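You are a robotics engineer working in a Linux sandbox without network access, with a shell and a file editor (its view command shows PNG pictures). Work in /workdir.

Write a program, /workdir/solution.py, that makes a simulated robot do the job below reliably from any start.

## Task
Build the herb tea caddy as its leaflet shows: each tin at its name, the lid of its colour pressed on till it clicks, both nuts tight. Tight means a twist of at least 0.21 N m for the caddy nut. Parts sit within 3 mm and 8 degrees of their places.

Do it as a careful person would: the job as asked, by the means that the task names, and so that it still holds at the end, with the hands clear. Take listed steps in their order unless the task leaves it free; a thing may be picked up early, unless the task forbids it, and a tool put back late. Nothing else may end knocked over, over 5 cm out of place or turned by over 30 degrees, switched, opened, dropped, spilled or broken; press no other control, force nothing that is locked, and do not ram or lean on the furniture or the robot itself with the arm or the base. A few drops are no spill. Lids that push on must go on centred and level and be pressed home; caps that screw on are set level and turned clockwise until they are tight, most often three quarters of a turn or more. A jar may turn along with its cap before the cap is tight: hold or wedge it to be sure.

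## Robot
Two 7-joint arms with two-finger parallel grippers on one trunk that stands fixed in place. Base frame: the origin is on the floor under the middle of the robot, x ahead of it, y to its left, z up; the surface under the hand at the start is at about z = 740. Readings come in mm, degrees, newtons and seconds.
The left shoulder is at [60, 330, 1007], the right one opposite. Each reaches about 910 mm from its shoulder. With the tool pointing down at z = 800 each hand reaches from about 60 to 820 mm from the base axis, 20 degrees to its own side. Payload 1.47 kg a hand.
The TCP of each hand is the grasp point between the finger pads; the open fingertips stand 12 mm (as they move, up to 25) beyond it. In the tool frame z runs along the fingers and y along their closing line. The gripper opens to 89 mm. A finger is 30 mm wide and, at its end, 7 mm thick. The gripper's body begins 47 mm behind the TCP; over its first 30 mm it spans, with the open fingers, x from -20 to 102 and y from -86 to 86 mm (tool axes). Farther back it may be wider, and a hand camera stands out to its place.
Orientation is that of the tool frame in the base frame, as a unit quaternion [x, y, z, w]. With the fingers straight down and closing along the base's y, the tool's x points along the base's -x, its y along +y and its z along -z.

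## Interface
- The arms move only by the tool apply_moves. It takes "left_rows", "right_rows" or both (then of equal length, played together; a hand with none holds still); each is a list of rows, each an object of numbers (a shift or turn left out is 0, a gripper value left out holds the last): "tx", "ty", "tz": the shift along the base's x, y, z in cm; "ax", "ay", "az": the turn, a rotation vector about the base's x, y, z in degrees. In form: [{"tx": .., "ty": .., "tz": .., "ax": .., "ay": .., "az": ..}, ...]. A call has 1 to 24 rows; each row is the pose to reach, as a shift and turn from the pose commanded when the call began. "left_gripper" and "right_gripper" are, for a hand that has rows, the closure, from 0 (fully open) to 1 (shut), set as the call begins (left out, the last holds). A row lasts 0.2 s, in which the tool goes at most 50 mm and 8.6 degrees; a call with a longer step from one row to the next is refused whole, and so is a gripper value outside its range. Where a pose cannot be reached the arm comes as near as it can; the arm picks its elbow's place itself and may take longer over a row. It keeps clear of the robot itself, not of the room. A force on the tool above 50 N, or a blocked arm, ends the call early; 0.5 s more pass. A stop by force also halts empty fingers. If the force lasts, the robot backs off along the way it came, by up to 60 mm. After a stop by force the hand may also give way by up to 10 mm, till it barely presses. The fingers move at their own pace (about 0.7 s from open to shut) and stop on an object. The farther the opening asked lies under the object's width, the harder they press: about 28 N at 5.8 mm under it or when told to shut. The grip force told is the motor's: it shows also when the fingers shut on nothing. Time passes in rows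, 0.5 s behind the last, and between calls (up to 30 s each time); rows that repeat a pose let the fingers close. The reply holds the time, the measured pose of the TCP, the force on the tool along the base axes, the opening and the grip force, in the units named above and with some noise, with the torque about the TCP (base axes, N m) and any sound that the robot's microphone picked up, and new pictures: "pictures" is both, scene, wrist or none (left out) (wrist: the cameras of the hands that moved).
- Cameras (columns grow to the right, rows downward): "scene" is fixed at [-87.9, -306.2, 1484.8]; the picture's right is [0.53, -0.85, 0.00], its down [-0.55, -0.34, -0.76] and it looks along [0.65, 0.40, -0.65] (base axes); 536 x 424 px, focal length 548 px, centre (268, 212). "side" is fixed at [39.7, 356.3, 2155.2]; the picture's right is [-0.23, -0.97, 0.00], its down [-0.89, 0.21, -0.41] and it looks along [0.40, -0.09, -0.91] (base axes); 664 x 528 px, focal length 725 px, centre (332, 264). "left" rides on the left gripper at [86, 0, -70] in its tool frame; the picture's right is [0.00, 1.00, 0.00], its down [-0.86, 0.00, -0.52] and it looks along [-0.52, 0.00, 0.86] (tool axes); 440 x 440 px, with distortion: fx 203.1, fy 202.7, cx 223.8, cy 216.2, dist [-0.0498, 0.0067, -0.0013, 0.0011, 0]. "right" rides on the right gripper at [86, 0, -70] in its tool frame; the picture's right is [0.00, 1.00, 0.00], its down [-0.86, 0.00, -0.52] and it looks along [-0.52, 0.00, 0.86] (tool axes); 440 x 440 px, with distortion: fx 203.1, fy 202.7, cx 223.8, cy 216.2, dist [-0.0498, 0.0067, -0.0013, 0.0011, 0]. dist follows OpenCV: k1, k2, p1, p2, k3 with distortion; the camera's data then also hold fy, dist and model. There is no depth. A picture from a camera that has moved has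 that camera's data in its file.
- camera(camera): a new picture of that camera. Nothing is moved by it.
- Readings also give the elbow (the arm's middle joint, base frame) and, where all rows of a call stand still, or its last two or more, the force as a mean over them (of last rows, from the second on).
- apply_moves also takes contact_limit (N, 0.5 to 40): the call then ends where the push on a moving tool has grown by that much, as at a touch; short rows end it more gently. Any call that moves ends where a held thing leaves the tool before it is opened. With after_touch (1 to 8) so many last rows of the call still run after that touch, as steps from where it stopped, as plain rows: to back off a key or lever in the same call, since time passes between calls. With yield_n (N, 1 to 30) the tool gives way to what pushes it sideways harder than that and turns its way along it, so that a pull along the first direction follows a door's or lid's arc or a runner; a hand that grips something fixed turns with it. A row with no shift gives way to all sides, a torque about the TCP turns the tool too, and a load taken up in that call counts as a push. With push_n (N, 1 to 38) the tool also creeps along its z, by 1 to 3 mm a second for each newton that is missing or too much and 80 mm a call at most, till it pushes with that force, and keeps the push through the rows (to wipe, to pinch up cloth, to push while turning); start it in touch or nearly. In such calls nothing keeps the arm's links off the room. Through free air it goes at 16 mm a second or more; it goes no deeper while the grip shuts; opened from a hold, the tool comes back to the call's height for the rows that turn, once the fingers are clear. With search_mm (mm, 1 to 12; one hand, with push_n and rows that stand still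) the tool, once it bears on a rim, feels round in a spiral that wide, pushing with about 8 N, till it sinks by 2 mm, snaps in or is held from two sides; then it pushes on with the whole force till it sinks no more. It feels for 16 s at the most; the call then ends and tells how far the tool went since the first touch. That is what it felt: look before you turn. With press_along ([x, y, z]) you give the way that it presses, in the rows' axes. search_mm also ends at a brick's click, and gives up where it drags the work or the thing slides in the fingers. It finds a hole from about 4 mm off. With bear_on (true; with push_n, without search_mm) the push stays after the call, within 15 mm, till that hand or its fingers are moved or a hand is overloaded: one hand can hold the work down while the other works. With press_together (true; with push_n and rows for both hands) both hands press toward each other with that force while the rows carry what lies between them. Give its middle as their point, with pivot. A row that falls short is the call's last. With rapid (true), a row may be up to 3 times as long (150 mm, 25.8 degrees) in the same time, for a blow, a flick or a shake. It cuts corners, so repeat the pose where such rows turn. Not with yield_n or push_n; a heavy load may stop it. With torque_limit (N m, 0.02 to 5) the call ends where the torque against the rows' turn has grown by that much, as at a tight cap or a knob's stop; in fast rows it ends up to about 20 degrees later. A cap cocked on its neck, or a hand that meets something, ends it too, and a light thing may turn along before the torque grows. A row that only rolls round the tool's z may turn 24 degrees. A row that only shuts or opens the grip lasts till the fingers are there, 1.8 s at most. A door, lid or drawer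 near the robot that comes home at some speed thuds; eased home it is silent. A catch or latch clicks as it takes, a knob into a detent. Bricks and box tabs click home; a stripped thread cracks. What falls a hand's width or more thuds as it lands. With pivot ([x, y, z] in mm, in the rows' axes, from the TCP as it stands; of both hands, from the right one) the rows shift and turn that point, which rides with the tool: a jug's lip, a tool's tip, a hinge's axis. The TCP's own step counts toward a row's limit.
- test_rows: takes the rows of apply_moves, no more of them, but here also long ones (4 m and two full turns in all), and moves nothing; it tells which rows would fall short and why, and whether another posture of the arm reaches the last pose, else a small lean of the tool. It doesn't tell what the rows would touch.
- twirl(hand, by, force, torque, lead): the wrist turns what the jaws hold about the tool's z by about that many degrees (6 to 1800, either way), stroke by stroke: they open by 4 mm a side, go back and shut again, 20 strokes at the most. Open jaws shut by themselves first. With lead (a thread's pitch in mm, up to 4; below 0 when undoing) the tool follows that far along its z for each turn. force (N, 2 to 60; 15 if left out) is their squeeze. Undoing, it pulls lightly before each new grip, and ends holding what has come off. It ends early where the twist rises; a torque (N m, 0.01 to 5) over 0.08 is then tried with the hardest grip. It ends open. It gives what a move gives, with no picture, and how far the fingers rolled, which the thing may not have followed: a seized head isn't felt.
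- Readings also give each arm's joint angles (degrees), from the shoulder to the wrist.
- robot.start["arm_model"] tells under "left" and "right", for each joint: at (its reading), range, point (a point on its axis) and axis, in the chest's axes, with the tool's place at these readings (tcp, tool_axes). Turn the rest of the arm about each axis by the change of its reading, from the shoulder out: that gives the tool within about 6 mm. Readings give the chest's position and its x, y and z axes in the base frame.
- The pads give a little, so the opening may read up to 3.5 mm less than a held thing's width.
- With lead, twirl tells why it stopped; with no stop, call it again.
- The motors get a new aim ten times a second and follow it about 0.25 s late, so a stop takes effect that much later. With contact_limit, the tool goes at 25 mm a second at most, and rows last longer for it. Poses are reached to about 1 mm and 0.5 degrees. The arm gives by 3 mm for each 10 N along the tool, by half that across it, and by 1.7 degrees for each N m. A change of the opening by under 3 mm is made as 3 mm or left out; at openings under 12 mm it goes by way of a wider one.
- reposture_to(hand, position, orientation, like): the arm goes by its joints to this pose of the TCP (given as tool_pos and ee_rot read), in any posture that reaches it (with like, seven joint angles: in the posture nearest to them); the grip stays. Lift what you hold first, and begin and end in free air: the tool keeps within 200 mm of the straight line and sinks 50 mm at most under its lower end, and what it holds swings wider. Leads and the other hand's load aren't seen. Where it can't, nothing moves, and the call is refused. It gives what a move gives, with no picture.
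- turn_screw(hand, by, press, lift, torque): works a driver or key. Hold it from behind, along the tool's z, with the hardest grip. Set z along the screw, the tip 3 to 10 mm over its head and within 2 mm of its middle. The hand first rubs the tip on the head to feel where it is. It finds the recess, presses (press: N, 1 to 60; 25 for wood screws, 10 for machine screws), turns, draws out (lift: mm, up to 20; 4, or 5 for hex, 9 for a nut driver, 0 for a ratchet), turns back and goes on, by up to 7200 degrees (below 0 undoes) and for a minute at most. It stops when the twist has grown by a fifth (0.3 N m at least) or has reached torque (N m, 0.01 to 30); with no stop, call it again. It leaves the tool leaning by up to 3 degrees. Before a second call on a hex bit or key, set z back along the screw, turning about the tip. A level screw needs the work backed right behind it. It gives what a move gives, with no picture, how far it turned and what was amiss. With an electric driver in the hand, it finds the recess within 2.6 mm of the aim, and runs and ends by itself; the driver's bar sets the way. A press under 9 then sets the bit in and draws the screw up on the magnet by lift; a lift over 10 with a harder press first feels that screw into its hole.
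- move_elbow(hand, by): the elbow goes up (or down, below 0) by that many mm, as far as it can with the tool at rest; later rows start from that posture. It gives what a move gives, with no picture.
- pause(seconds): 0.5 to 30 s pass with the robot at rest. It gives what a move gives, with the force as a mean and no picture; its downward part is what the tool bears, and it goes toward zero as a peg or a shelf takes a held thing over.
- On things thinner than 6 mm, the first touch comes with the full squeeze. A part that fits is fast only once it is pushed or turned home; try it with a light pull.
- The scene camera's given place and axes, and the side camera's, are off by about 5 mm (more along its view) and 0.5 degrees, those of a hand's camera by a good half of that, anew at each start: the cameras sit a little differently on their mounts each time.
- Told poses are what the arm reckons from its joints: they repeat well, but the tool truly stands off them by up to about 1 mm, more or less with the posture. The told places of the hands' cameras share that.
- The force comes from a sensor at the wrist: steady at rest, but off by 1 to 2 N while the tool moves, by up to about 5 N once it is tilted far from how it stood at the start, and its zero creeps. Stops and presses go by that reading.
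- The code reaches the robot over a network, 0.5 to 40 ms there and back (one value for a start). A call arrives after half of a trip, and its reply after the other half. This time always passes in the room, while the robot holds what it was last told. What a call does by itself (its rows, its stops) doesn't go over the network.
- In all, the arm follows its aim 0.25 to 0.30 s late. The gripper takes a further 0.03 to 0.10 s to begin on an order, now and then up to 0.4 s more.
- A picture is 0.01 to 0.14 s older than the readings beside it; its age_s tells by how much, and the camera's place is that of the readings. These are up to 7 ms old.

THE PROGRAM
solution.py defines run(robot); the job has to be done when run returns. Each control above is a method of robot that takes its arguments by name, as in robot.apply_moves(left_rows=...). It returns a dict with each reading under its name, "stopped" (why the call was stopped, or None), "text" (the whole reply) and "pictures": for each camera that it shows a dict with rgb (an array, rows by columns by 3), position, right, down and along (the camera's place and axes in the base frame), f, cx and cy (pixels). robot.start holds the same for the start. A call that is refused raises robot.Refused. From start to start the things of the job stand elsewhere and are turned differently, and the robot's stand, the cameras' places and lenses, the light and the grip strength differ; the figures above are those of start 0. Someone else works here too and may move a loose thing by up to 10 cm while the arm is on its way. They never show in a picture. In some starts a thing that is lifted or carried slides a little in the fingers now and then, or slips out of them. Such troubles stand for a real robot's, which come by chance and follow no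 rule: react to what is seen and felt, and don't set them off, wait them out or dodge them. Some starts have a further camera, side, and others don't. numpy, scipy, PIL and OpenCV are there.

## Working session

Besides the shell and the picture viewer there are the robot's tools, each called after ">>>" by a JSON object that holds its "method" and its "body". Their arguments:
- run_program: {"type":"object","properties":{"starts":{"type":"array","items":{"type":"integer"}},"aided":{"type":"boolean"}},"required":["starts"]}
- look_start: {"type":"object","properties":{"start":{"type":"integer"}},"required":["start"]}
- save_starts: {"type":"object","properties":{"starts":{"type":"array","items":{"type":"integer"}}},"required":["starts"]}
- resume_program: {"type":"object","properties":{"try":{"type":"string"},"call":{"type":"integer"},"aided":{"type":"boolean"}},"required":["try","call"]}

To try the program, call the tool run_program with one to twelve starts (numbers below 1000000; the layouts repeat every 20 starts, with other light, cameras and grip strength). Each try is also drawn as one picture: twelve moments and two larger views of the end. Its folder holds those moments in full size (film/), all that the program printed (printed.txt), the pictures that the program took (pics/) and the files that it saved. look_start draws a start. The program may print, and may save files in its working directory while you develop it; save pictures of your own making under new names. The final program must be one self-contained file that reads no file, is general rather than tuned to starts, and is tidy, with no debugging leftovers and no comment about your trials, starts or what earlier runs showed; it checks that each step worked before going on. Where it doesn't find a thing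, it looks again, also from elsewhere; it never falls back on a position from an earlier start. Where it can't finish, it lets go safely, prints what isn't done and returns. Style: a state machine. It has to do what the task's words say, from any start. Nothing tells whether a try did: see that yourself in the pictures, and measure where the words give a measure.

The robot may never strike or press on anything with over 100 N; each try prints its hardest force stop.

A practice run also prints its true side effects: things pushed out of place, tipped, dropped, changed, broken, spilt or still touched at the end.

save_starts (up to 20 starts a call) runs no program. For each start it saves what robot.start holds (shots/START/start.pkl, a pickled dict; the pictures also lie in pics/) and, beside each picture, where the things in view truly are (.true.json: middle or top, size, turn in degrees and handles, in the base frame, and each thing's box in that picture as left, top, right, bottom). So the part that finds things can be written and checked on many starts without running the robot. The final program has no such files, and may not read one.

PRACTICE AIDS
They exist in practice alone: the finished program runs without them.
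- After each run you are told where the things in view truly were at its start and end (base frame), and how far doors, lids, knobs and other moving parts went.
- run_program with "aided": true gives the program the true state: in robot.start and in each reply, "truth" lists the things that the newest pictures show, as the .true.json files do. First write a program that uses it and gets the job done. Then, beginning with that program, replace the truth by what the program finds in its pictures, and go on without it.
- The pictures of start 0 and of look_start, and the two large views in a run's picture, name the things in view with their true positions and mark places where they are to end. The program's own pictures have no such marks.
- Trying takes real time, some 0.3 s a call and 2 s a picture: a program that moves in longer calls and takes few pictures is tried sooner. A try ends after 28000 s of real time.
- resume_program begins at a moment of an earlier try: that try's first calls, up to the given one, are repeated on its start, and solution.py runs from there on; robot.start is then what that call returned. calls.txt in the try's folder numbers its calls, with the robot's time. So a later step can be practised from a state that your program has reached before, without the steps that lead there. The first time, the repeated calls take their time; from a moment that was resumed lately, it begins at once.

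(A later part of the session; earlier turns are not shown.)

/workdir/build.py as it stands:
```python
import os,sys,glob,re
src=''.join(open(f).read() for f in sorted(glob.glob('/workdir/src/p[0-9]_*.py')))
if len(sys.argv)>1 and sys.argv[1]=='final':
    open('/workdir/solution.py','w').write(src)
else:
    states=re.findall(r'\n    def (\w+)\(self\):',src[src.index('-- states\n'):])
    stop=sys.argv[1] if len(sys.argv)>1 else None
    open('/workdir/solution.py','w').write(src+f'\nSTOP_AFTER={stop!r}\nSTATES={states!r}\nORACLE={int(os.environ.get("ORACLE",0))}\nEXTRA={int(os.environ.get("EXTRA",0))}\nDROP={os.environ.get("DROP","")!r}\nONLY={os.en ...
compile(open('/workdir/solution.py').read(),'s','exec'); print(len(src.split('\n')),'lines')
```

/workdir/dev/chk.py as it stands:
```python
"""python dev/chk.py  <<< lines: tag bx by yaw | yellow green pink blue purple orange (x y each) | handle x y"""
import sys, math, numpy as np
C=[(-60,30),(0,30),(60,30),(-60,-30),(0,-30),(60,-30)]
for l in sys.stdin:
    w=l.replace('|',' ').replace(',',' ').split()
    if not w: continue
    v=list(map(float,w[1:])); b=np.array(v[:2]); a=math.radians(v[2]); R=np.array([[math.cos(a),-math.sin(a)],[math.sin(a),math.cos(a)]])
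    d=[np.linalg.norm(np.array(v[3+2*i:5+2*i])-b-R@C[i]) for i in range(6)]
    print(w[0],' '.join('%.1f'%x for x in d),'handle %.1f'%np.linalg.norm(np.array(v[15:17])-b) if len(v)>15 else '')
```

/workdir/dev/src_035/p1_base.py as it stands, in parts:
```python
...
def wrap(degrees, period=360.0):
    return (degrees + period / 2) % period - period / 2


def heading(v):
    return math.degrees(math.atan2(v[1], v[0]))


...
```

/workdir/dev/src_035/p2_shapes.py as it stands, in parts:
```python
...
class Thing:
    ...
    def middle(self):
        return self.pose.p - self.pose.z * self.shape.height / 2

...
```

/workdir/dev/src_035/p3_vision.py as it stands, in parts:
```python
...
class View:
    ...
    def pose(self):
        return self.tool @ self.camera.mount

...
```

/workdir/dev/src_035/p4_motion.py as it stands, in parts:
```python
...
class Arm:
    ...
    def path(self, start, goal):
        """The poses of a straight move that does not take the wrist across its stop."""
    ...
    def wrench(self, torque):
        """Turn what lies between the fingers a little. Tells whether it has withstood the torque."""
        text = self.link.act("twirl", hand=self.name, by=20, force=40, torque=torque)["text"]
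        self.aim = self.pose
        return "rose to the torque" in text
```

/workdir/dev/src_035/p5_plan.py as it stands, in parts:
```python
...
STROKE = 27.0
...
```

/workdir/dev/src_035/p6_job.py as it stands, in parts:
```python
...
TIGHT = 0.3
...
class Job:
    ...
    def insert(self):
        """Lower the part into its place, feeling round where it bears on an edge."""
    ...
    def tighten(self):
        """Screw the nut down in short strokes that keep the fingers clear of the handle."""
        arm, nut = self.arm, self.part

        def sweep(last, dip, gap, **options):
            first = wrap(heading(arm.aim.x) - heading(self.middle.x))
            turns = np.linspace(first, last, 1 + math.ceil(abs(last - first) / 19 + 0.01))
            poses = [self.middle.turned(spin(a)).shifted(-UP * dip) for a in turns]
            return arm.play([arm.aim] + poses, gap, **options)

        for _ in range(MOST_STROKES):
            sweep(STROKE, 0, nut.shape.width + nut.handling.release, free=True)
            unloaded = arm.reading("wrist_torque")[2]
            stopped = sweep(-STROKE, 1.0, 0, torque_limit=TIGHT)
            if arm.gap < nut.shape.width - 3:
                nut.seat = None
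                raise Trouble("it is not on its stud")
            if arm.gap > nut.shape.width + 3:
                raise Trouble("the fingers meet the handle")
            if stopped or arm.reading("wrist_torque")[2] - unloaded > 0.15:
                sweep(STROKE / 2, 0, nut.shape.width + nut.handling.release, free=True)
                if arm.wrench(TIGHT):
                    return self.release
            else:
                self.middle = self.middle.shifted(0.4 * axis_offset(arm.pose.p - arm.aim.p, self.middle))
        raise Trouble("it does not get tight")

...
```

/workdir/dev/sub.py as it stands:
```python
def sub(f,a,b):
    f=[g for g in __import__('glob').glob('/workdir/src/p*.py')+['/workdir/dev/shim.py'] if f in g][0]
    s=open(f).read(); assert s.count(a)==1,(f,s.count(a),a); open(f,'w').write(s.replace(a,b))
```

```bash
cd /workdir && cat > /tmp/e.py <<'E'
import sys; sys.path.insert(0,'dev')
from sub import sub
sub('p6','''        """Screw the nut down in short strokes that keep the fingers clear of the handle."""
        arm, nut = self.arm, self.part
''','''        """Screw the nut down in short strokes that keep the fingers clear of the handle.

        It is tight when it withstands the wrist, or has halted the hand several times early in a stroke.
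        """
        arm, nut, halts = self.arm, self.part, 0
''')
sub('p6','''                sweep(STROKE / 2, 0, nut.shape.width + nut.handling.release, free=True)
                if arm.wrench(TIGHT):
''','''                halts += wrap(heading(arm.pose.x) - heading(self.middle.x)) > 0
                sweep(STROKE / 2, 0, nut.shape.width + nut.handling.release, free=True)
                if halts > 2 or arm.wrench(TIGHT):
''')
E
python /tmp/e.py; W=170 ./lg 035_start106 'LOCATE: green tin' 62; echo; W=170 ./lg 035_start104 'LOCATE: second nut' 36
```

```text
LOCATE: green tin  (t 277)
plan green tin right tool [828.8 -65.3 784.4|44.8/32.8] tw206 slack15 pitch32 gap66 spot [497.9 67.1 800.0|-135.0/0.0] 1.1s
#142 l n15  -> [299.4 520.1 1059.8|38.6/0.2] F[0.1, -0.1, 0.0] T0.01 g88.4/0 
#143 r n0 {'hand': 'right', 'by': 300} -> [300.2 -520.4 1060.4|-38.3/0.0] F[0.6, 0.3, -0.6] T0.00 g88.8/0 right hand out of reach, approached as far as the arm can: row 1
#144 r n0 {'hand': 'right', 'position': [580.2, -329.8, 1007.1], 'like': [0, 20, 0, 95, 0, 65, 0], 'orientation': [1.0, -6.123233995736766e-17, 0.0, 0.0]} -> [579.1 -330.
#145 r n12 {gr0.26} -> [801.4 -91.7 842.3|44.9/32.6] F[0.3, 0.4, -1.4] T0.02 g65.9/0 
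refit green tin v35(15) ok e0.40 c1.00 d[ 0.3  0.1 -0.4] r[-0.1  0.1 -0. ] -> [834.6 -59.7 799.3|-0.3/0.7]
true green tin d[ 1.   0.5 -0.7] tilt1(0) yaw0.0 
refit green tin v35(1) ok e0.45 c0.98 d[-0.2  0.7 -0. ] r[-0. -0. -0.] -> [834.4 -58.9 800.3|-0.3/0.7]
true green tin d[0.8 1.2 0.3] tilt1(0) yaw0.0 
PICK: green tin  (t 288)
#147 r n4  -> [813.3 -79.9 819.0|44.9/32.7] F[0.8, 0.5, -0.9] T0.01 g65.9/0 
#148 r n11 {cl4} -> [829.6 -62.9 784.5|44.9/32.7] F[0.8, 0.6, -0.8] T0.01 g65.9/0 
refit green tin v36(16) ok e0.57 c0.37 d[ 0.5 -1.3 -1.2] r[0.3 0.3 0. ] -> [834.9 -60.3 799.1|-0.3/0.6]
true green tin d[ 1.1  0.  -0.9] tilt1(0) yaw0.0 
refit green tin v36(1) ok e0.58 c0.50 d[ 0.6 -0.8 -0. ] r[0. 0. 0.] -> [835.5 -61.1 800.3|-0.3/0.6]
true green tin d[ 1.7 -0.8  0.3] tilt1(0) yaw0.0 
#150 r n1 {cl4} -> [831.1 -65.3 785.0|44.9/32.7] F[0.9, 0.3, -1.0] T0.02 g65.9/0 
#151 r n2 {gr1.0} -> [831.3 -65.6 785.3|44.6/32.7] F[0.6, 0.6, -1.0] T0.01 g45.5/28 
#152 r n7  -> [831.0 -65.6 854.6|44.6/32.7] F[0.9, 0.4, -1.4] T0.02 g45.5/28 
CARRY: green tin  (t 297)
AIM: green tin  (t 297)
#153 r n15  -> [494.8 63.1 854.9|44.9/32.0] F[0.9, 0.5, -1.3] T0.03 g45.5/28 
refit green tin v37(1) ok e0.44 c0.70 d[-4.7  0.   5.6] r[ 0.  -2.3  0. ] -> [498.5 66.8 862.9|-135.1/2.3]
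true green tin d[-2.3 -1.1 -7.1] tilt1(1) yaw0.0 MISS
#155 r n7  -> [495.2 64.6 862.5|45.0/34.3] F[0.8, 0.6, -1.3] T0.01 g45.5/27 
refit green tin v38(1) ok e0.44 c0.68 d[ 0.1  0.  -0. ] r[ 0.  -0.4  0. ] -> [498.8 68.2 870.7|-135.0/0.5]
true green tin d[-2.4 -1.  -7.2] tilt-1(2) yaw0.0 MISS
SET_DOWN: green tin  (t 303)
#157 r n3  -> [494.9 63.7 816.7|44.7/34.9] F[0.8, 0.6, -1.3] T0.01 g45.5/29 
#158 r n15 {cl3} -> [495.3 64.5 785.8|44.8/34.8] F[0.6, 0.4, -0.5] T0.00 g45.5/28 row 15 TOUCH
#159 r n2 {gr0.26} -> [495.3 64.5 785.8|44.8/34.8] F[0.7, 0.7, -0.9] T0.00 g66.2/0 
#160 r n7  -> [466.4 35.5 842.7|44.8/34.8] F[0.7, 0.7, -1.0] T-0.01 g66.2/0 
refit green tin v39(1) ok e0.30 c0.94 d[ 4.  1. -0.] r[ 0.  0. -0.] -> [501.9 68.1 800.0|-135.0/0.0]
true green tin d[ 0.9 -1.9 -0. ] tilt0(0) yaw0.0 
CHOOSE: green tin  (t 311)
LOCATE: green tin  (t 311)
plan green tin left tool [501.9 68.1 804.2|-75.0/0.0] tw136 slack204 pitch0 gap66 spot None 0.1s
#162 r n19  -> [299.8 -520.4 1059.8|-38.6/0.1] F[0.5, 0.4, -0.5] T0.01 g66.2/0 
#163 l n0 {'hand': 'left', 'by': 300} -> [299.7 519.9 1059.6|38.5/0.2] F[-0.1, -0.1, -0.1] T0.01 g88.4/0 left hand out of reach, approached as far as the arm can: row 1
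#164 l n0 {'hand': 'left', 'position': [580.2, 330.2, 1007.1], 'like': [0, 20, 0, 95, 0, 65, 0], 'orientation': [1.0, -6.123233995736766e-17, 0.0, 0.0]} -> [580.3 330.9 1
#165 l n12 {gr0.26} -> [501.6 68.0 874.1|-75.0/0.4] F[0.0, -0.2, 0.1] T0.01 g65.5/0 
refit green tin v40(1) ok e0.76 c0.77 d[-0.6  2.3 -0. ] r[ 0. -0. -0.] -> [501.3 70.4 800.0|-135.0/0.0]
true green tin d[ 0.3  0.4 -0. ] tilt0(0) yaw0.0 
PICK: green tin  (t 323)
#167 l n4  -> [500.9 70.2 844.0|-75.0/0.4] F[-0.1, -0.3, -0.1] T0.01 g65.5/0 
#168 l n11 {cl4} -> [501.4 69.9 819.2|-75.0/0.3] F[0.0, -0.1, 0.2] T0.01 g65.5/0 row 10 TOUCH
#169 l n7 {cl4} -> [502.2 69.7 819.2|-75.0/0.3] F[-0.5, 0.3, 1.7] T0.04 g65.5/0 row 3 TOUCH
!!TROUBLE the fingers met something on the way down
green tin: the fingers met something on the way down
RECOVER: green tin  (t 328)
#170 l n3  -> [501.5 69.7 859.5|-75.0/0.3] F[0.1, -0.3, -0.2] T0.01 g65.5/0 
CHOOSE: green tin  (t 329)
LOCATE: green tin  (t 329)
plan green tin left tool [501.3 70.4 804.2|-105.0/0.0] tw105 slack206 pitch0 gap66 spot None 0.1s
#171 l n8 {gr0.26} -> [501.4 70.0 874.2|-105.2/0.1] F[-0.1, -0.4, 0.3] T0.01 g65.5/0 
refit green tin v41(1) FAIL e0.15 c0.42 d[0. 0. 0.] r[0. 0. 0.] -> [501.3 70.4 800.0|-135.0/0.0]
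true green tin d[-29.7   2.4   0. ] tilt0(0) yaw0.0 MISS
!!TROUBLE it is not where it was
green tin: it is not where it was
RECOVER: green tin  (t 331)
#173 l n2  -> [501.2 70.1 873.8|-105.1/0.2] F[0.1, -0.1, 0.1] T0.01 g65.5/0 

LOCATE: second nut  (t 1068)
plan second nut left tool [429.4 583.7 776.4|30.0/0.2] tw176 slack271 pitch0 gap47 spot None 0.0s
#580 l n12 {gr0.47} -> [429.8 583.4 846.6|29.7/0.2] F[0.0, -0.3, -0.1] T0.04 g47.2/0 
refit second nut v107(15) ok e0.86 c0.95 d[ 0.1 -0.4  0.4] r[0.1 0.2 0. ] -> [429.5 583.3 762.4|0.0/0.4]
refit second nut v107(1) ok e0.86 c0.97 d[ 0.3 -0.2 -0. ] r[ 0. -0. -0.] -> [429.8 583.1 763.1|0.0/0.4]
PICK: second nut  (t 1071)
#582 l n4  -> [430.1 583.4 818.1|30.3/0.2] F[-0.3, -0.4, 0.1] T0.03 g47.2/0 
#583 l n11 {cl4} -> [429.9 583.2 777.5|30.3/0.6] F[-0.1, -0.5, -0.2] T0.04 g47.2/0 
refit second nut v108(16) FAIL e0.12 c0.00 d[0. 0. 0.] r[0. 0. 0.] -> [429.8 583.1 763.1|0.0/0.4]
refit second nut v108(1) FAIL e0.12 c0.00 d[0. 0. 0.] r[0. 0. 0.] -> [429.8 583.1 763.1|0.0/0.4]
!!TROUBLE it is not between the fingers
second nut: it is not between the fingers
RECOVER: second nut  (t 1076)
#585 l n4  -> [430.8 582.5 864.0|30.3/0.6] F[-0.1, -0.3, -0.2] T0.03 g47.2/0 
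SEARCH: second nut  (t 1077)
#586 l n17 {gr0.0} -> [442.9 535.0 960.2|-75.5/0.2] F[-0.1, -0.1, -0.1] T0.03 g88.8/0 
#588 l n17 {gr0.0} -> [471.1 611.3 960.0|34.2/0.1] F[0.0, -0.4, -0.2] T0.03 g88.8/0 
#590 l n17 {gr0.0} -> [389.1 612.3 959.4|144.3/0.3] F[-0.2, -0.3, -0.1] T0.04 g88.8/0 
refit box v111(3) ok e0.78 c0.47 d[-0.8  1.3  0. ] r[ 0.  -0.  -0.1] -> [550.6 213.1 789.1|170.1/0.1]
true box d[-1.4  1.1  0.1] yaw0.1
find second nut e0.88 c0.67 [466.8 674.7 762.2|-0.6/5.3] 1s
LOCATE: second nut  (t 1089)
plan second nut left tool [467.8 673.8 776.6|-45.7/5.3] tw94 slack183 pitch0 gap47 spot None 0.1s
#592 l n16 {gr0.0} -> [466.9 675.2 874.8|44.6/0.3] F[-0.2, -0.5, 0.0] T0.03 g88.8/0 
#594 l n16 {gr0.47} -> [472.0 669.8 846.2|-45.9/5.2] F[0.2, -0.4, -0.2] T0.04 g47.6/0 
refit second nut v113(5) ok e0.84 c0.92 d[-0.  -0.3  0.2] r[-1.9 -1.1  0.1] -> [466.7 674.4 762.4|-0.7/3.3]
refit second nut v113(1) ok e0.87 c0.92 d[ 0.2 -0.6 -0. ] r[-0.  0.  0.] -> [466.9 673.9 763.4|-0.7/3.3]
flip? second nut as is e0.85 c0.89 flipped e0.74 c0.88 
PICK: second nut  (t 1098)
#596 l n4  -> [469.8 671.9 818.0|-45.9/3.4] F[-0.1, -0.4, -0.2] T0.03 g47.6/0 
#597 l n11 {cl4} -> [467.4 673.9 777.5|-45.8/3.4] F[0.0, -0.4, 0.0] T0.03 g47.6/0 
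refit second nut v114(6) ok e0.77 c0.87 d[-0.2  0.5 -0.8] r[-0.5 -0.5  0. ] -> [466.7 674.4 762.6|-0.7/2.6]
refit second nut v114(1) ok e0.59 c0.86 d[ 0.3 -0.6 -0. ] r[-0.  0.  0.] -> [467.0 673.7 763.3|-0.7/2.6]
#599 l n2 {gr1.0} -> [467.9 673.5 777.7|-45.9/3.4] F[-0.2, -0.1, -0.1] T0.04 g27.6/28 
#600 l n7  -> [468.2 673.4 848.3|-45.9/3.2] F[0.1, -0.4, -0.8] T0.04 g27.6/28 
CARRY: second nut  (t 1106)
```

```bash
cd /workdir && python build.py
```

```text
2078 lines
```

>>> {"method": "run_program", "body": {"starts": [100,102,105,107,109,110,112], "aided": true}}

```text
start 100: the program ran to its end; ended at 1290 s after 711 calls; force stops 0; side effects: none; picture: runs/036_start100/film.png
truly, at the start (base frame, mm): herb caddy box middle [554.0, 237.0, 774.0], turned 18.0 degrees; long divider middle [547.0, 523.0, 767.0], turned -89.0 degrees; cross divider middle [626.0, 596.0, 767.0], turned -89.0 degrees; cross divider middle [628.0, 452.0, 767.0], turned -89.0 degrees; chamomile tin middle [705.0, -182.0, 779.0], turned -90.0 degrees; mint tin middle [769.0, -91.0, 774.0], turned 3.0 degrees; horchata tin middle [695.0, -31.0, 779.0], turned 87.0 degrees; aniseed tin middle [620.0, -254.0, 770.0], turned -97.0 degrees; guayusa tin middle [623.0, -100.0, 779.0], turned -90.0 degrees; verbena tin middle [608.0, 13.0, 779.0], turned 14.0 degrees; caddy handle middle [751.0, 571.0, 786.0], turned -114.0 degrees; yellow tin lid middle [471.0, -243.0, 753.0], turned -107.0 degrees; green tin lid middle [465.0, -100.0, 756.0], turned -90.0 degrees; pink tin lid middle [465.0, -18.0, 756.0], turned -90.0 degrees; blue tin lid middle [543.0, -182.0, 756.0], turned -90.0 degrees; purple tin lid middle [543.0, -100.0, 756.0], turned -90.0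 degrees
truly, at the end (base frame, mm): herb caddy box middle [553.0, 240.0, 774.0], turned 18.0 degrees; long divider middle [553.0, 239.0, 770.0], turned -162.0 degrees; cross divider middle [524.0, 230.0, 770.0], turned 108.0 degrees; cross divider middle [582.0, 248.0, 770.0], turned 108.0 degrees; chamomile tin middle [488.0, 250.0, 782.0], turned -10.0 degrees; mint tin middle [544.0, 268.0, 782.0], turned 15.0 degrees; horchata tin middle [601.0, 286.0, 782.0], turned 89.0 degrees; aniseed tin middle [507.0, 192.0, 782.0], turned -65.0 degrees; guayusa tin middle [563.0, 211.0, 782.0], turned -71.0 degrees; verbena tin middle [620.0, 228.0, 782.0], turned -29.0 degrees; caddy handle middle [552.0, 240.0, 831.0], turned -163.0 degrees; yellow tin lid middle [488.0, 250.0, 811.0], turned -31.0 degrees; green tin lid middle [544.0, 268.0, 811.0], turned -27.0 degrees; pink tin lid middle [601.0, 286.0, 811.0], turned -101.0 degrees; blue tin lid middle [507.0, 192.0, 811.0], turned -133.0 degrees; purple tin lid middle [563.0, 211.0, 811.0], turned -162.0 degrees
                                                                                                                                                                                                                                                                                                                                                                                                                                                                                                                                                                                                                                                                                                                                                                                                                                                                                                                                                                                                                                                                                                                                                                                                                                                                                                                                                               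                                                                                                                                                                                                                                                                                                                                                                                                                                                                                                                                                                                                                                                                                                                                                                                                                                                                                                                                                                                                                     
J [ 48.5  58.8  22.8 162.1  24.3  87.2 118. ] rss 381 MB
SUMMARY calls 711 pics 121 clock 1290 cpu 114 searches 1; skipped None; miss None; not done []; troubles ['green tin/locate: it is not where it was']

start 102: the program ran to its end; ended at 1502 s after 841 calls; force stops 0; side effects: none; picture: runs/036_start102/film.png
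truly, at the start (base frame, mm): herb caddy box middle [630.0, 116.0, 774.0], turned 15.0 degrees; long divider middle [590.0, 410.0, 767.0], turned -90.0 degrees; cross divider middle [670.0, 482.0, 767.0], turned -90.0 degrees; cross divider middle [670.0, 338.0, 767.0], turned -90.0 degrees; chamomile tin middle [779.0, -295.0, 779.0], turned 134.0 degrees; mint tin middle [816.0, -189.0, 774.0], turned -44.0 degrees; horchata tin middle [755.0, -118.0, 779.0], turned -90.0 degrees; aniseed tin middle [693.0, -305.0, 779.0], turned 36.0 degrees; guayusa tin middle [682.0, -225.0, 779.0], turned -144.0 degrees; verbena tin middle [673.0, -118.0, 779.0], turned -90.0 degrees; caddy handle middle [789.0, 494.0, 781.0], turned -48.0 degrees; yellow tin lid middle [468.0, -331.0, 752.0], turned 1.0 degrees; green tin lid middle [515.0, -200.0, 756.0], turned -90.0 degrees; pink tin lid middle [515.0, -118.0, 756.0], turned -90.0 degrees; blue tin lid middle [582.0, -336.0, 754.0], turned 85.0 degrees; purple tin lid middle [593.0, -200.0, 756.0], turned -90.0 degrees
truly, at the end (base frame, mm): herb caddy box middle [621.0, 118.0, 774.0], turned 21.0 degrees; long divider middle [622.0, 118.0, 770.0], turned -159.0 degrees; cross divider middle [649.0, 129.0, 770.0], turned 111.0 degrees; cross divider middle [593.0, 107.0, 770.0], turned 111.0 degrees; chamomile tin middle [554.0, 125.0, 782.0], turned -160.0 degrees; mint tin middle [611.0, 147.0, 782.0], turned 37.0 degrees; horchata tin middle [666.0, 168.0, 782.0], turned -39.0 degrees; aniseed tin middle [577.0, 68.0, 782.0], turned 74.0 degrees; guayusa tin middle [632.0, 90.0, 782.0], turned 150.0 degrees; verbena tin middle [688.0, 112.0, 782.0], turned -146.0 degrees; caddy handle middle [620.0, 118.0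, 831.0], turned 21.0 degrees; yellow tin lid middle [554.0, 125.0, 811.0], turned 128.0 degrees; green tin lid middle [611.0, 147.0, 811.0], turned -84.0 degrees; pink tin lid middle [666.0, 168.0, 811.0], turned -69.0 degrees; blue tin lid middle [577.0, 68.0, 811.0], turned 137.0 degrees; purple tin lid middle [632.0, 90.0, 811.0], turned 38.0 degrees
                                                                                                                                                                                                                                                                                                                                                                                                                                                                                                                                                                                                                                                                                                                                                                                                                                                                                                                                                                                                                                                                                                                                                                                                                                                                                                                                                                                                                                                                                                                                                                                                                                                                                                                                                                                                                                                                                                                                                                                                                                                                                                                           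                                                                                                                                                                                                                                                                                                 
J [ 48.2  69.6  32.9 161.9  30.5  88.4 111. ] rss 389 MB
SUMMARY calls 841 pics 144 clock 1502 cpu 122 searches 0; skipped None; miss None; not done []; troubles None

start 105: the program ran to its end; ended at 1328 s after 737 calls; force stops 0; side effects: none; picture: runs/036_start105/film.png
truly, at the start (base frame, mm): herb caddy box middle [575.0, 186.0, 774.0], turned 153.0 degrees; long divider middle [533.0, 510.0, 767.0], turned -90.0 degrees; cross divider middle [613.0, 581.0, 767.0], turned -90.0 degrees; cross divider middle [612.0, 437.0, 767.0], turned -90.0 degrees; chamomile tin middle [786.0, -178.0, 763.0], turned -84.0 degrees; mint tin middle [737.0, -103.0, 779.0], turned -134.0 degrees; horchata tin middle [705.0, -18.0, 779.0], turned -90.0 degrees; aniseed tin middle [623.0, -213.0, 779.0], turned -91.0 degrees; guayusa tin middle [623.0, -100.0, 779.0], turned -90.0 degrees; verbena tin middle [638.0, -5.0, 779.0], turned -60.0 degrees; caddy handle middle [698.0, 509.0, 790.0], turned -90.0 degrees; yellow tin lid middle [425.0, -243.0, 752.0], turned -64.0 degrees; green tin lid middle [465.0, -100.0, 756.0], turned -90.0 degrees; pink tin lid middle [465.0, -18.0, 756.0], turned -90.0 degrees; blue tin lid middle [553.0, -218.0, 756.0], turned -104.0 degrees; purple tin lid middle [543.0, -100.0, 756.0], turned -90.0 degrees
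truly, at the end (base frame, mm): herb caddy box middle [575.0, 187.0, 774.0], turned 153.0 degrees; long divider middle [575.0, 187.0, 770.0], turned 153.0 degrees; cross divider middle [548.0, 200.0, 770.0], turned -117.0 degrees; cross divider middle [602.0, 174.0, 770.0], turned -117.0 degrees; chamomile tin middle [614.0, 133.0, 782.0], turned -20.0 degrees; mint tin middle [562.0, 160.0, 782.0], turned -64.0 degrees; horchata tin middle [508.0, 186.0, 782.0], turned -57.0 degrees; aniseed tin middle [642.0, 187.0, 782.0], turned -118.0 degrees; guayusa tin middle [588.0, 213.0, 782.0], turned -117.0 degrees; verbena tin middle [534.0, 241.0, 782.0], turned 35.0 degrees; caddy handle middle [575.0, 187.0, 831.0], turned 153.0 degrees; yellow tin lid middle [614.0, 133.0, 811.0], turned 28.0 degrees; green tin lid middle [562.0, 160.0, 811.0], turned -102.0 degrees; pink tin lid middle [508.0, 186.0, 811.0], turned -86.0 degrees; blue tin lid middle [642.0, 187.0, 811.0], turned -55.0 degrees; purple tin lid middle [588.0, 213.0, 811.0], turned -117.0 degrees
                                                                                                                                                                                                                                                                                                                                                                                                                                                                                                                                                                                                                                                                                                                                                                                                                                                                                                                                                                                                                                                                                                                                                                                                                                                                                                                                                                      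                                                                                                                                                                                                                                                                                                                                                                                                                                                                                                                                                                                                                                                                                                                                                                                                                                                                                                                                                                                                        
J [132.9  65.9 165.7 161.9 103.1  91.6 158.4] rss 395 MB
SUMMARY calls 737 pics 128 clock 1328 cpu 128 searches 1; skipped None; miss None; not done []; troubles ['green tin/pick: the green tin left the fingers']

start 107: the program ran to its end; ended at 1241 s after 697 calls; force stops 0; side effects: none; picture: runs/036_start107/film.png
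truly, at the start (base frame, mm): herb caddy box middle [623.0, 293.0, 774.0], turned -89.0 degrees; long divider middle [586.0, 608.0, 767.0], turned -92.0 degrees; cross divider middle [669.0, 677.0, 767.0], turned -92.0 degrees; cross divider middle [663.0, 533.0, 767.0], turned -92.0 degrees; chamomile tin middle [757.0, -92.0, 779.0], turned 96.0 degrees; mint tin middle [818.0, 4.0, 770.0], turned 64.0 degrees; horchata tin middle [775.0, 100.0, 779.0], turned -81.0 degrees; aniseed tin middle [673.0, -82.0, 779.0], turned -90.0 degrees; guayusa tin middle [673.0, 0.0, 779.0], turned -90.0 degrees; verbena tin middle [695.0, 80.0, 779.0], turned 166.0 degrees; caddy handle middle [716.0, 630.0, 790.0], turned 94.0 degrees; yellow tin lid middle [509.0, -71.0, 756.0], turned 160.0 degrees; green tin lid middle [515.0, 0.0, 756.0], turned -90.0 degrees; pink tin lid middle [515.0, 82.0, 756.0], turned -90.0 degrees; blue tin lid middle [551.0, -164.0, 747.0], turned 97.0 degrees; purple tin lid middle [593.0, 0.0, 756.0], turned -90.0 degrees
truly, at the end (base frame, mm): herb caddy box middle [620.0, 292.0, 774.0], turned -89.0 degrees; long divider middle [621.0, 292.0, 770.0], turned 91.0 degrees; cross divider middle [621.0, 262.0, 770.0], turned -179.0 degrees; cross divider middle [620.0, 322.0, 770.0], turned -180.0 degrees; chamomile tin middle [650.0, 353.0, 782.0], turned -128.0 degrees; mint tin middle [650.0, 292.0, 782.0], turned -10.0 degrees; horchata tin middle [653.0, 233.0, 782.0], turned -63.0 degrees; aniseed tin middle [589.0, 351.0, 782.0], turned -105.0 degrees; guayusa tin middle [591.0, 292.0, 782.0], turned -104.0 degrees; verbena tin middle [592.0, 232.0, 782.0], turned -178.0 degrees; caddy handle middle [621.0, 293.0, 831.0], turned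 -89.0 degrees; yellow tin lid middle [650.0, 353.0, 811.0], turned 131.0 degrees; green tin lid middle [650.0, 292.0, 811.0], turned -90.0 degrees; pink tin lid middle [653.0, 233.0, 811.0], turned -104.0 degrees; blue tin lid middle [589.0, 351.0, 811.0], turned -139.0 degrees; purple tin lid middle [591.0, 292.0, 811.0], turned -64.0 degrees
                                                                                                                                                                                                                                                                                                                                                                                                                                                                                                                                                                                                                                                                                                                                                                                                                                                                                                                                                                                                                                                                                                                                                                                                                                                                                                                                                                                                                                                                                                                                                                                                                                                                                                                                                                                                                                                                                                                                                                                                                                                                                                                                     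                                                                                                                                                                                                                                                
J [ 44.5  67.3  28.1 161.8  19.9  85.4 113. ] rss 382 MB
SUMMARY calls 697 pics 120 clock 1241 cpu 121 searches 1; skipped None; miss None; not done []; troubles ['pink tin/locate: it is not where it was']

start 109: the program ran to its end; ended at 1443 s after 806 calls; force stops 0; side effects: none; picture: runs/036_start109/film.png
truly, at the start (base frame, mm): herb caddy box middle [624.0, 82.0, 774.0], turned -23.0 degrees; long divider middle [590.0, 410.0, 767.0], turned -90.0 degrees; cross divider middle [670.0, 482.0, 767.0], turned -90.0 degrees; cross divider middle [670.0, 338.0, 767.0], turned -90.0 degrees; chamomile tin middle [758.0, -288.0, 779.0], turned -88.0 degrees; mint tin middle [785.0, -213.0, 779.0], turned -2.0 degrees; horchata tin middle [752.0, -124.0, 779.0], turned -88.0 degrees; aniseed tin middle [676.0, -291.0, 779.0], turned -88.0 degrees; guayusa tin middle [673.0, -209.0, 779.0], turned -88.0 degrees; verbena tin middle [669.0, -100.0, 779.0], turned -116.0 degrees; caddy handle middle [768.0, 356.0, 786.0], turned -97.0 degrees; yellow tin lid middle [542.0, -277.0, 756.0], turned 3.0 degrees; green tin lid middle [515.0, -215.0, 756.0], turned -88.0 degrees; pink tin lid middle [512.0, -133.0, 756.0], turned -88.0 degrees; blue tin lid middle [645.0, -394.0, 747.0], turned -70.0 degrees; purple tin lid middle [593.0, -212.0, 756.0], turned -88.0 degrees
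truly, at the end (base frame, mm): herb caddy box middle [586.0, 100.0, 774.0], turned -23.0 degrees; long divider middle [587.0, 100.0, 770.0], turned 157.0 degrees; cross divider middle [614.0, 89.0, 770.0], turned 67.0 degrees; cross divider middle [559.0, 112.0, 770.0], turned 67.0 degrees; chamomile tin middle [544.0, 151.0, 782.0], turned -51.0 degrees; mint tin middle [598.0, 127.0, 782.0], turned 5.0 degrees; horchata tin middle [653.0, 104.0, 782.0], turned -65.0 degrees; aniseed tin middle [519.0, 94.0, 782.0], turned -96.0 degrees; guayusa tin middle [575.0, 72.0, 782.0], turned -110.0 degrees; verbena tin middle [630.0, 48.0, 782.0], turned 175.0 degrees; caddy handle middle [586.0, 101.0, 831.0], turned 157.0 degrees; yellow tin lid middle [544.0, 151.0, 811.0], turned 55.0 degrees; green tin lid middle [598.0, 127.0, 811.0], turned -81.0 degrees; pink tin lid middle [653.0, 104.0, 811.0], turned -66.0 degrees; blue tin lid middle [519.0, 94.0, 811.0], turned 102.0 degrees; purple tin lid middle [575.0, 72.0, 811.0], turned -171.0 degrees
                                                                                                                                                                                                                                                                                                                                                                                                                                                                                                                                                                                                                                                                                                                                                                                                                                                                                                                                                                                                                                                                                                                                                                                                                                                                                                                                                                                   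                                                                                                                                                                                                                                                                                                                                                                                                                                                                                                                                                                                                                                                                                                                                                                                                                                                                                                                                                                                                                                         
J [ 65.7  67.6  44.  162.5  27.7  90.  126.2] rss 390 MB
SUMMARY calls 806 pics 129 clock 1443 cpu 119 searches 0; skipped None; miss None; not done []; troubles None

start 110: the program ran to its end; ended at 1124 s after 595 calls; force stops 0; side effects: none; picture: runs/036_start110/film.png
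truly, at the start (base frame, mm): herb caddy box middle [630.0, 233.0, 774.0], turned -27.0 degrees; long divider middle [596.0, 572.0, 767.0], turned -89.0 degrees; cross divider middle [675.0, 645.0, 767.0], turned -89.0 degrees; cross divider middle [677.0, 501.0, 767.0], turned -89.0 degrees; chamomile tin middle [776.0, -143.0, 779.0], turned -13.0 degrees; mint tin middle [736.0, -57.0, 779.0], turned 173.0 degrees; horchata tin middle [755.0, 32.0, 779.0], turned -90.0 degrees; aniseed tin middle [673.0, -132.0, 779.0], turned -90.0 degrees; guayusa tin middle [659.0, -43.0, 779.0], turned 167.0 degrees; verbena tin middle [687.0, 44.0, 779.0], turned 116.0 degrees; caddy handle middle [770.0, 646.0, 786.0], turned 114.0 degrees; yellow tin lid middle [499.0, -165.0, 756.0], turned 156.0 degrees; green tin lid middle [515.0, -50.0, 756.0], turned -90.0 degrees; pink tin lid middle [515.0, 32.0, 756.0], turned -90.0 degrees; blue tin lid middle [570.0, -211.0, 747.0], turned 178.0 degrees; purple tin lid middle [593.0, -50.0, 756.0], turned -90.0 degrees
truly, at the end (base frame, mm): herb caddy box middle [631.0, 233.0, 774.0], turned -27.0 degrees; long divider middle [631.0, 233.0, 770.0], turned 153.0 degrees; cross divider middle [658.0, 219.0, 770.0], turned -117.0 degrees; cross divider middle [604.0, 247.0, 770.0], turned -117.0 degrees; chamomile tin middle [590.0, 287.0, 782.0], turned 21.0 degrees; mint tin middle [644.0, 260.0, 782.0], turned 177.0 degrees; horchata tin middle [698.0, 233.0, 782.0], turned -103.0 degrees; aniseed tin middle [563.0, 233.0, 782.0], turned -43.0 degrees; guayusa tin middle [617.0, 206.0, 782.0], turned -145.0 degrees; verbena tin middle [671.0, 178.0, 782.0], turned -151.0 degrees; caddy handle middle [820.0, 666.0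, 753.0], turned 113.0 degrees; yellow tin lid middle [590.0, 287.0, 811.0], turned 100.0 degrees; green tin lid middle [644.0, 260.0, 811.0], turned -27.0 degrees; pink tin lid middle [698.0, 233.0, 811.0], turned -28.0 degrees; blue tin lid middle [563.0, 233.0, 811.0], turned -89.0 degrees; purple tin lid middle [617.0, 206.0, 811.0], turned -27.0 degrees
                                                                                                                                                                                                                                                                                                                                                                                                                                                                                                                                                                                                                                                                                                                                                                                                                                                                                                                                                                                                                                                                                                                                                                                                                                                                                                                                                                                                                                                                                                                                                                                                                                                                                                                                                                                                                                                                                                   
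J [ 46.1  70.   31.3 161.5  30.6  85.3 110.3] rss 580 MB
SUMMARY calls 595 pics 149 clock 1124 cpu 192 searches 9; skipped None; miss None; not done ['handle', 'first nut', 'second nut']; troubles ['blue tin/pick: it is not between the fingers', 'handle/pick: the fingers shut to 22 mm', 'handle/make_room: there is no way to take it', 'handle/make_room: there is no way to take it', 'handle/make_room: there is no way to take it', 'handle/make_room: there is no way to take it', 'handle/make_room: there is no way to take it', 'handle/make_room: there is no way to take it', 'handle/make_room: there is no way to take it', 'handle/make_room: there is no way to take it']

start 112: the program ran to its end; ended at 1326 s after 758 calls; force stops 0; side effects: none; picture: runs/036_start112/film.png
truly, at the start (base frame, mm): herb caddy box middle [634.0, 218.0, 774.0], turned 153.0 degrees; long divider middle [583.0, 515.0, 767.0], turned -92.0 degrees; cross divider middle [666.0, 584.0, 767.0], turned -92.0 degrees; cross divider middle [661.0, 440.0, 767.0], turned -92.0 degrees; chamomile tin middle [824.0, -181.0, 770.0], turned 65.0 degrees; mint tin middle [819.0, -101.0, 773.0], turned -126.0 degrees; horchata tin middle [743.0, -12.0, 779.0], turned -85.0 degrees; aniseed tin middle [676.0, -182.0, 779.0], turned -85.0 degrees; guayusa tin middle [669.0, -101.0, 779.0], turned -85.0 degrees; verbena tin middle [661.0, -19.0, 779.0], turned -85.0 degrees; caddy handle middle [751.0, 551.0, 790.0], turned -97.0 degrees; yellow tin lid middle [529.0, -238.0, 756.0], turned 100.0 degrees; green tin lid middle [511.0, -115.0, 756.0], turned -85.0 degrees; pink tin lid middle [516.0, -3.0, 756.0], turned -160.0 degrees; blue tin lid middle [596.0, -189.0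, 756.0], turned -85.0 degrees; purple tin lid middle [589.0, -108.0, 756.0], turned -85.0 degrees
truly, at the end (base frame, mm): herb caddy box middle [627.0, 221.0, 774.0], turned 153.0 degrees; long divider middle [627.0, 221.0, 770.0], turned 153.0 degrees; cross divider middle [601.0, 235.0, 770.0], turned -117.0 degrees; cross divider middle [654.0, 207.0, 770.0], turned -117.0 degrees; chamomile tin middle [667.0, 166.0, 782.0], turned 98.0 degrees; mint tin middle [614.0, 194.0, 782.0], turned -79.0 degrees; horchata tin middle [561.0, 222.0, 782.0], turned -83.0 degrees; aniseed tin middle [694.0, 220.0, 782.0], turned -10.0 degrees; guayusa tin middle [641.0, 248.0, 782.0], turned -96.0 degrees; verbena tin middle [588.0, 276.0, 782.0], turned 7.0 degrees; caddy handle middle [628.0, 221.0, 831.0], turned 153.0 degrees; yellow tin lid middle [667.0, 166.0, 811.0], turned 74.0 degrees; green tin lid middle [614.0, 194.0, 811.0], turned -97.0 degrees; pink tin lid middle [561.0, 222.0, 811.0], turned -141.0 degrees; blue tin lid middle [694.0, 220.0, 811.0], turned -37.0 degrees; purple tin lid middle [641.0, 248.0, 811.0], turned -98.0 degrees
                                                                                                                                                                                                                                                                                                                                                                                                                                                                                                                                                                                                                                                                                                                                                                                                                                                                                                                                                                                                                                                                                                                                                                                                                                                                        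                                                                                                                                                                                                                                                                                                                                                                                                                                                                                                                                                                                                                                                                                                                                                                                                                                                                                                                                                                                                                                                                                                                                                    
J [ 50.5  68.8  28.6 161.7  19.1  85.4 111. ] rss 379 MB
SUMMARY calls 758 pics 127 clock 1326 cpu 119 searches 0; skipped None; miss None; not done []; troubles None
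```

```bash
cd /workdir && python dev/chk.py <<'E'
100 553 240 18 | 488 250 544 268 601 286 507 192 563 211 620 228 | 552 240
102 621 118 21 | 554 125 611 147 666 168 577 68 632 90 688 112 | 620 118
105 575 187 153 | 614 133 562 160 508 186 642 187 588 213 534 241 | 575 187
107 620 292 -89 | 650 353 650 292 653 233 589 351 591 292 592 232 | 621 293
109 586 100 -23 | 544 151 598 127 653 104 519 94 575 72 630 48 | 586 101
110 631 233 -27 | 590 287 644 260 698 233 563 233 617 206 671 178
112 627 221 153 | 667 166 614 194 561 222 694 220 641 248 588 276 | 628 221
E
W=190 ./lg 036_start110 'LOCATE: handle' 50; grep "find handle" runs/036_start110/printed.txt
```

```text
100 1.3 0.6 1.1 2.0 0.9 2.1 handle 1.0
102 0.5 1.2 0.6 1.4 0.2 0.6 handle 1.0
105 0.8 0.7 1.5 0.5 1.0 1.2 handle 0.0
107 1.2 0.5 2.0 0.5 1.1 1.1 handle 1.4
109 1.5 0.7 0.2 1.8 0.8 1.1 handle 1.0
110 1.2 0.7 0.5 1.1 0.5 1.0 
112 1.0 0.7 1.2 0.5 0.5 1.3 handle 1.0
LOCATE: handle  (t 873)
plan handle left tool [763.1 645.5 832.3|113.7/21.1] tw270 slack32 pitch21 gap38 spot None 0.0s
#499 l n12 {gr0.57} -> [739.0 637.7 897.4|113.6/21.3] F[-0.7, 1.9, -1.0] T-0.13 g38.4/0 
refit handle v113(15) ok e0.78 c0.52 d[ 0.   0.2 -0.1] r[-0.4  0.2 -0. ] -> [769.5 648.2 826.6|113.6/2.2]
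true handle d[-0.1  0.7 -0.4] tilt0(2) yaw-0.4 
refit handle v113(1) ok e0.73 c0.53 d[ 0.1 -0.4 -0. ] r[0.  0.  0.1] -> [769.6 647.8 827.1|113.7/2.2]
true handle d[0.  0.3 0.2] tilt0(2) yaw-0.3 
PICK: handle  (t 876)
#501 l n4  -> [749.6 640.9 869.3|113.5/20.7] F[-1.0, 1.8, -0.9] T-0.12 g38.4/0 
#502 l n10 {cl4} -> [763.5 645.3 833.4|113.6/20.8] F[-0.8, 1.9, -0.3] T-0.12 g38.4/0 
refit handle v114(16) ok e0.67 c0.51 d[-0.   0.4 -0.7] r[-0.1 -0.  -0.1] -> [769.6 648.2 826.5|113.6/2.3]
true handle d[ 0.   0.7 -0.5] tilt0(2) yaw-0.4 
refit handle v114(1) ok e0.63 c0.55 d[ 0.2 -0.5  0. ] r[ 0. -0.  0.] -> [769.8 647.7 827.3|113.6/2.3]
true handle d[0.2 0.2 0.4] tilt0(2) yaw-0.4 
#504 l n2 {gr1.0} -> [763.7 644.7 833.5|113.6/20.8] F[-0.4, 1.7, -0.1] T-0.11 g22.1/28 
!!TROUBLE the fingers shut to 22 mm
handle: the fingers shut to 22 mm
RECOVER: handle  (t 882)
#505 l n2 {gr0.66} -> [763.4 644.7 833.2|113.6/20.8] F[-0.6, 1.7, -0.6] T-0.11 g30.0/0 
#506 l n2  -> [749.9 641.0 868.4|113.6/20.6] F[-0.8, 1.5, -1.5] T-0.09 g30.0/0 
SEARCH: handle  (t 884)
#507 l n22 {gr0.0} -> [732.2 595.3 925.1|-25.3/17.4] F[-0.6, 1.8, -0.7] T-0.09 g88.8/0 
#508 l n10 {gr0.0} -> [724.4 574.1 947.5|-85.4/15.7] F[-0.8, 1.2, -0.7] T-0.07 g88.8/0 
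#510 l n17 {gr0.0} -> [737.9 631.9 963.4|24.1/23.9] F[-1.1, 1.7, -1.0] T-0.13 g88.8/0 
#512 l n17 {gr0.0} -> [685.8 659.2 947.7|133.5/16.0] F[-0.4, 1.1, -0.6] T-0.07 g88.8/0 
refit box v117(3) ok e0.77 c0.70 d[ 0.6 -1.9 -0. ] r[0.  0.  0.2] -> [630.8 231.4 789.7|-26.5/0.1]
true box d[-0.2 -1.6  0.7] yaw0.5
find handle e0.40 c0.96 [935.0 874.2 768.8|169.7/105.7] 13s
LOCATE: handle  (t 900)
plan handle NONE
MAKE_ROOM: handle  (t 900)
!!TROUBLE there is no way to take it
handle: there is no way to take it
RECOVER: handle  (t 900)
#514 l n2  -> [685.8 659.1 947.8|133.4/16.0] F[-0.6, 1.2, -0.7] T-0.07 g88.8/0 
SEARCH: handle  (t 914)
#515 l n22 {gr0.0} -> [784.6 703.0 916.0|-22.7/33.3] F[-1.3, 2.7, -1.9] T-0.27 g88.8/0 
#516 l n10 {gr0.0} -> [825.1 721.1 901.6|-75.3/40.2] F[-1.8, 3.1, -2.0] T-0.36 g88.8/0 
#518 l n17 {gr0.0} -> [790.1 755.0 945.6|30.4/39.9] F[-1.4, 3.5, -1.7] T-0.37 g88.8/0 
#520 l n17 {gr0.0} -> [777.8 802.0 902.7|135.8/39.9] F[-1.1, 3.3, -1.9] T-0.36 g88.8/0 
refit box v120(3) FAIL e0.00 c0.00 d[0. 0. 0.] r[0. 0. 0.] -> [630.8 231.4 789.7|-26.5/0.1]
true box d[-0.2 -1.6  0.7] yaw0.5
find handle e0.65 c0.76 [854.1 684.2 753.4|114.5/91.3] 3s
LOCATE: handle  (t 930)
plan handle NONE
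MAKE_ROOM: handle  (t 930)
!!TROUBLE there is no way to take it
handle: there is no way to take it
RECOVER: handle  (t 930)
#522 l n2  -> [777.8 802.0 902.5|135.8/39.9] F[-1.4, 3.6, -2.0] T-0.39 g88.8/0 
    find handle e0.85 c0.59 [769.5 648.0 826.6|113.7/1.9] 2s
    find handle e0.40 c0.96 [935.0 874.2 768.8|169.7/105.7] 13s
    find handle e0.65 c0.76 [854.1 684.2 753.4|114.5/91.3] 3s
    find handle e0.41 c1.00 [986.0 889.4 763.3|155.3/95.7] 12s
    find handle NONE 13s
    find handle e0.67 c0.74 [854.0 682.5 752.4|113.9/91.1] 9s
    find handle e0.73 c0.75 [856.8 682.3 746.8|113.4/97.8] 6s
    find handle e0.72 c0.76 [856.1 682.2 744.7|113.4/98.6] 5s
    find handle e0.70 c0.77 [856.2 682.2 743.9|113.3/98.6] 5s
    find handle e0.70 c0.77 [856.2 682.0 744.3|113.4/98.7] 5s
```

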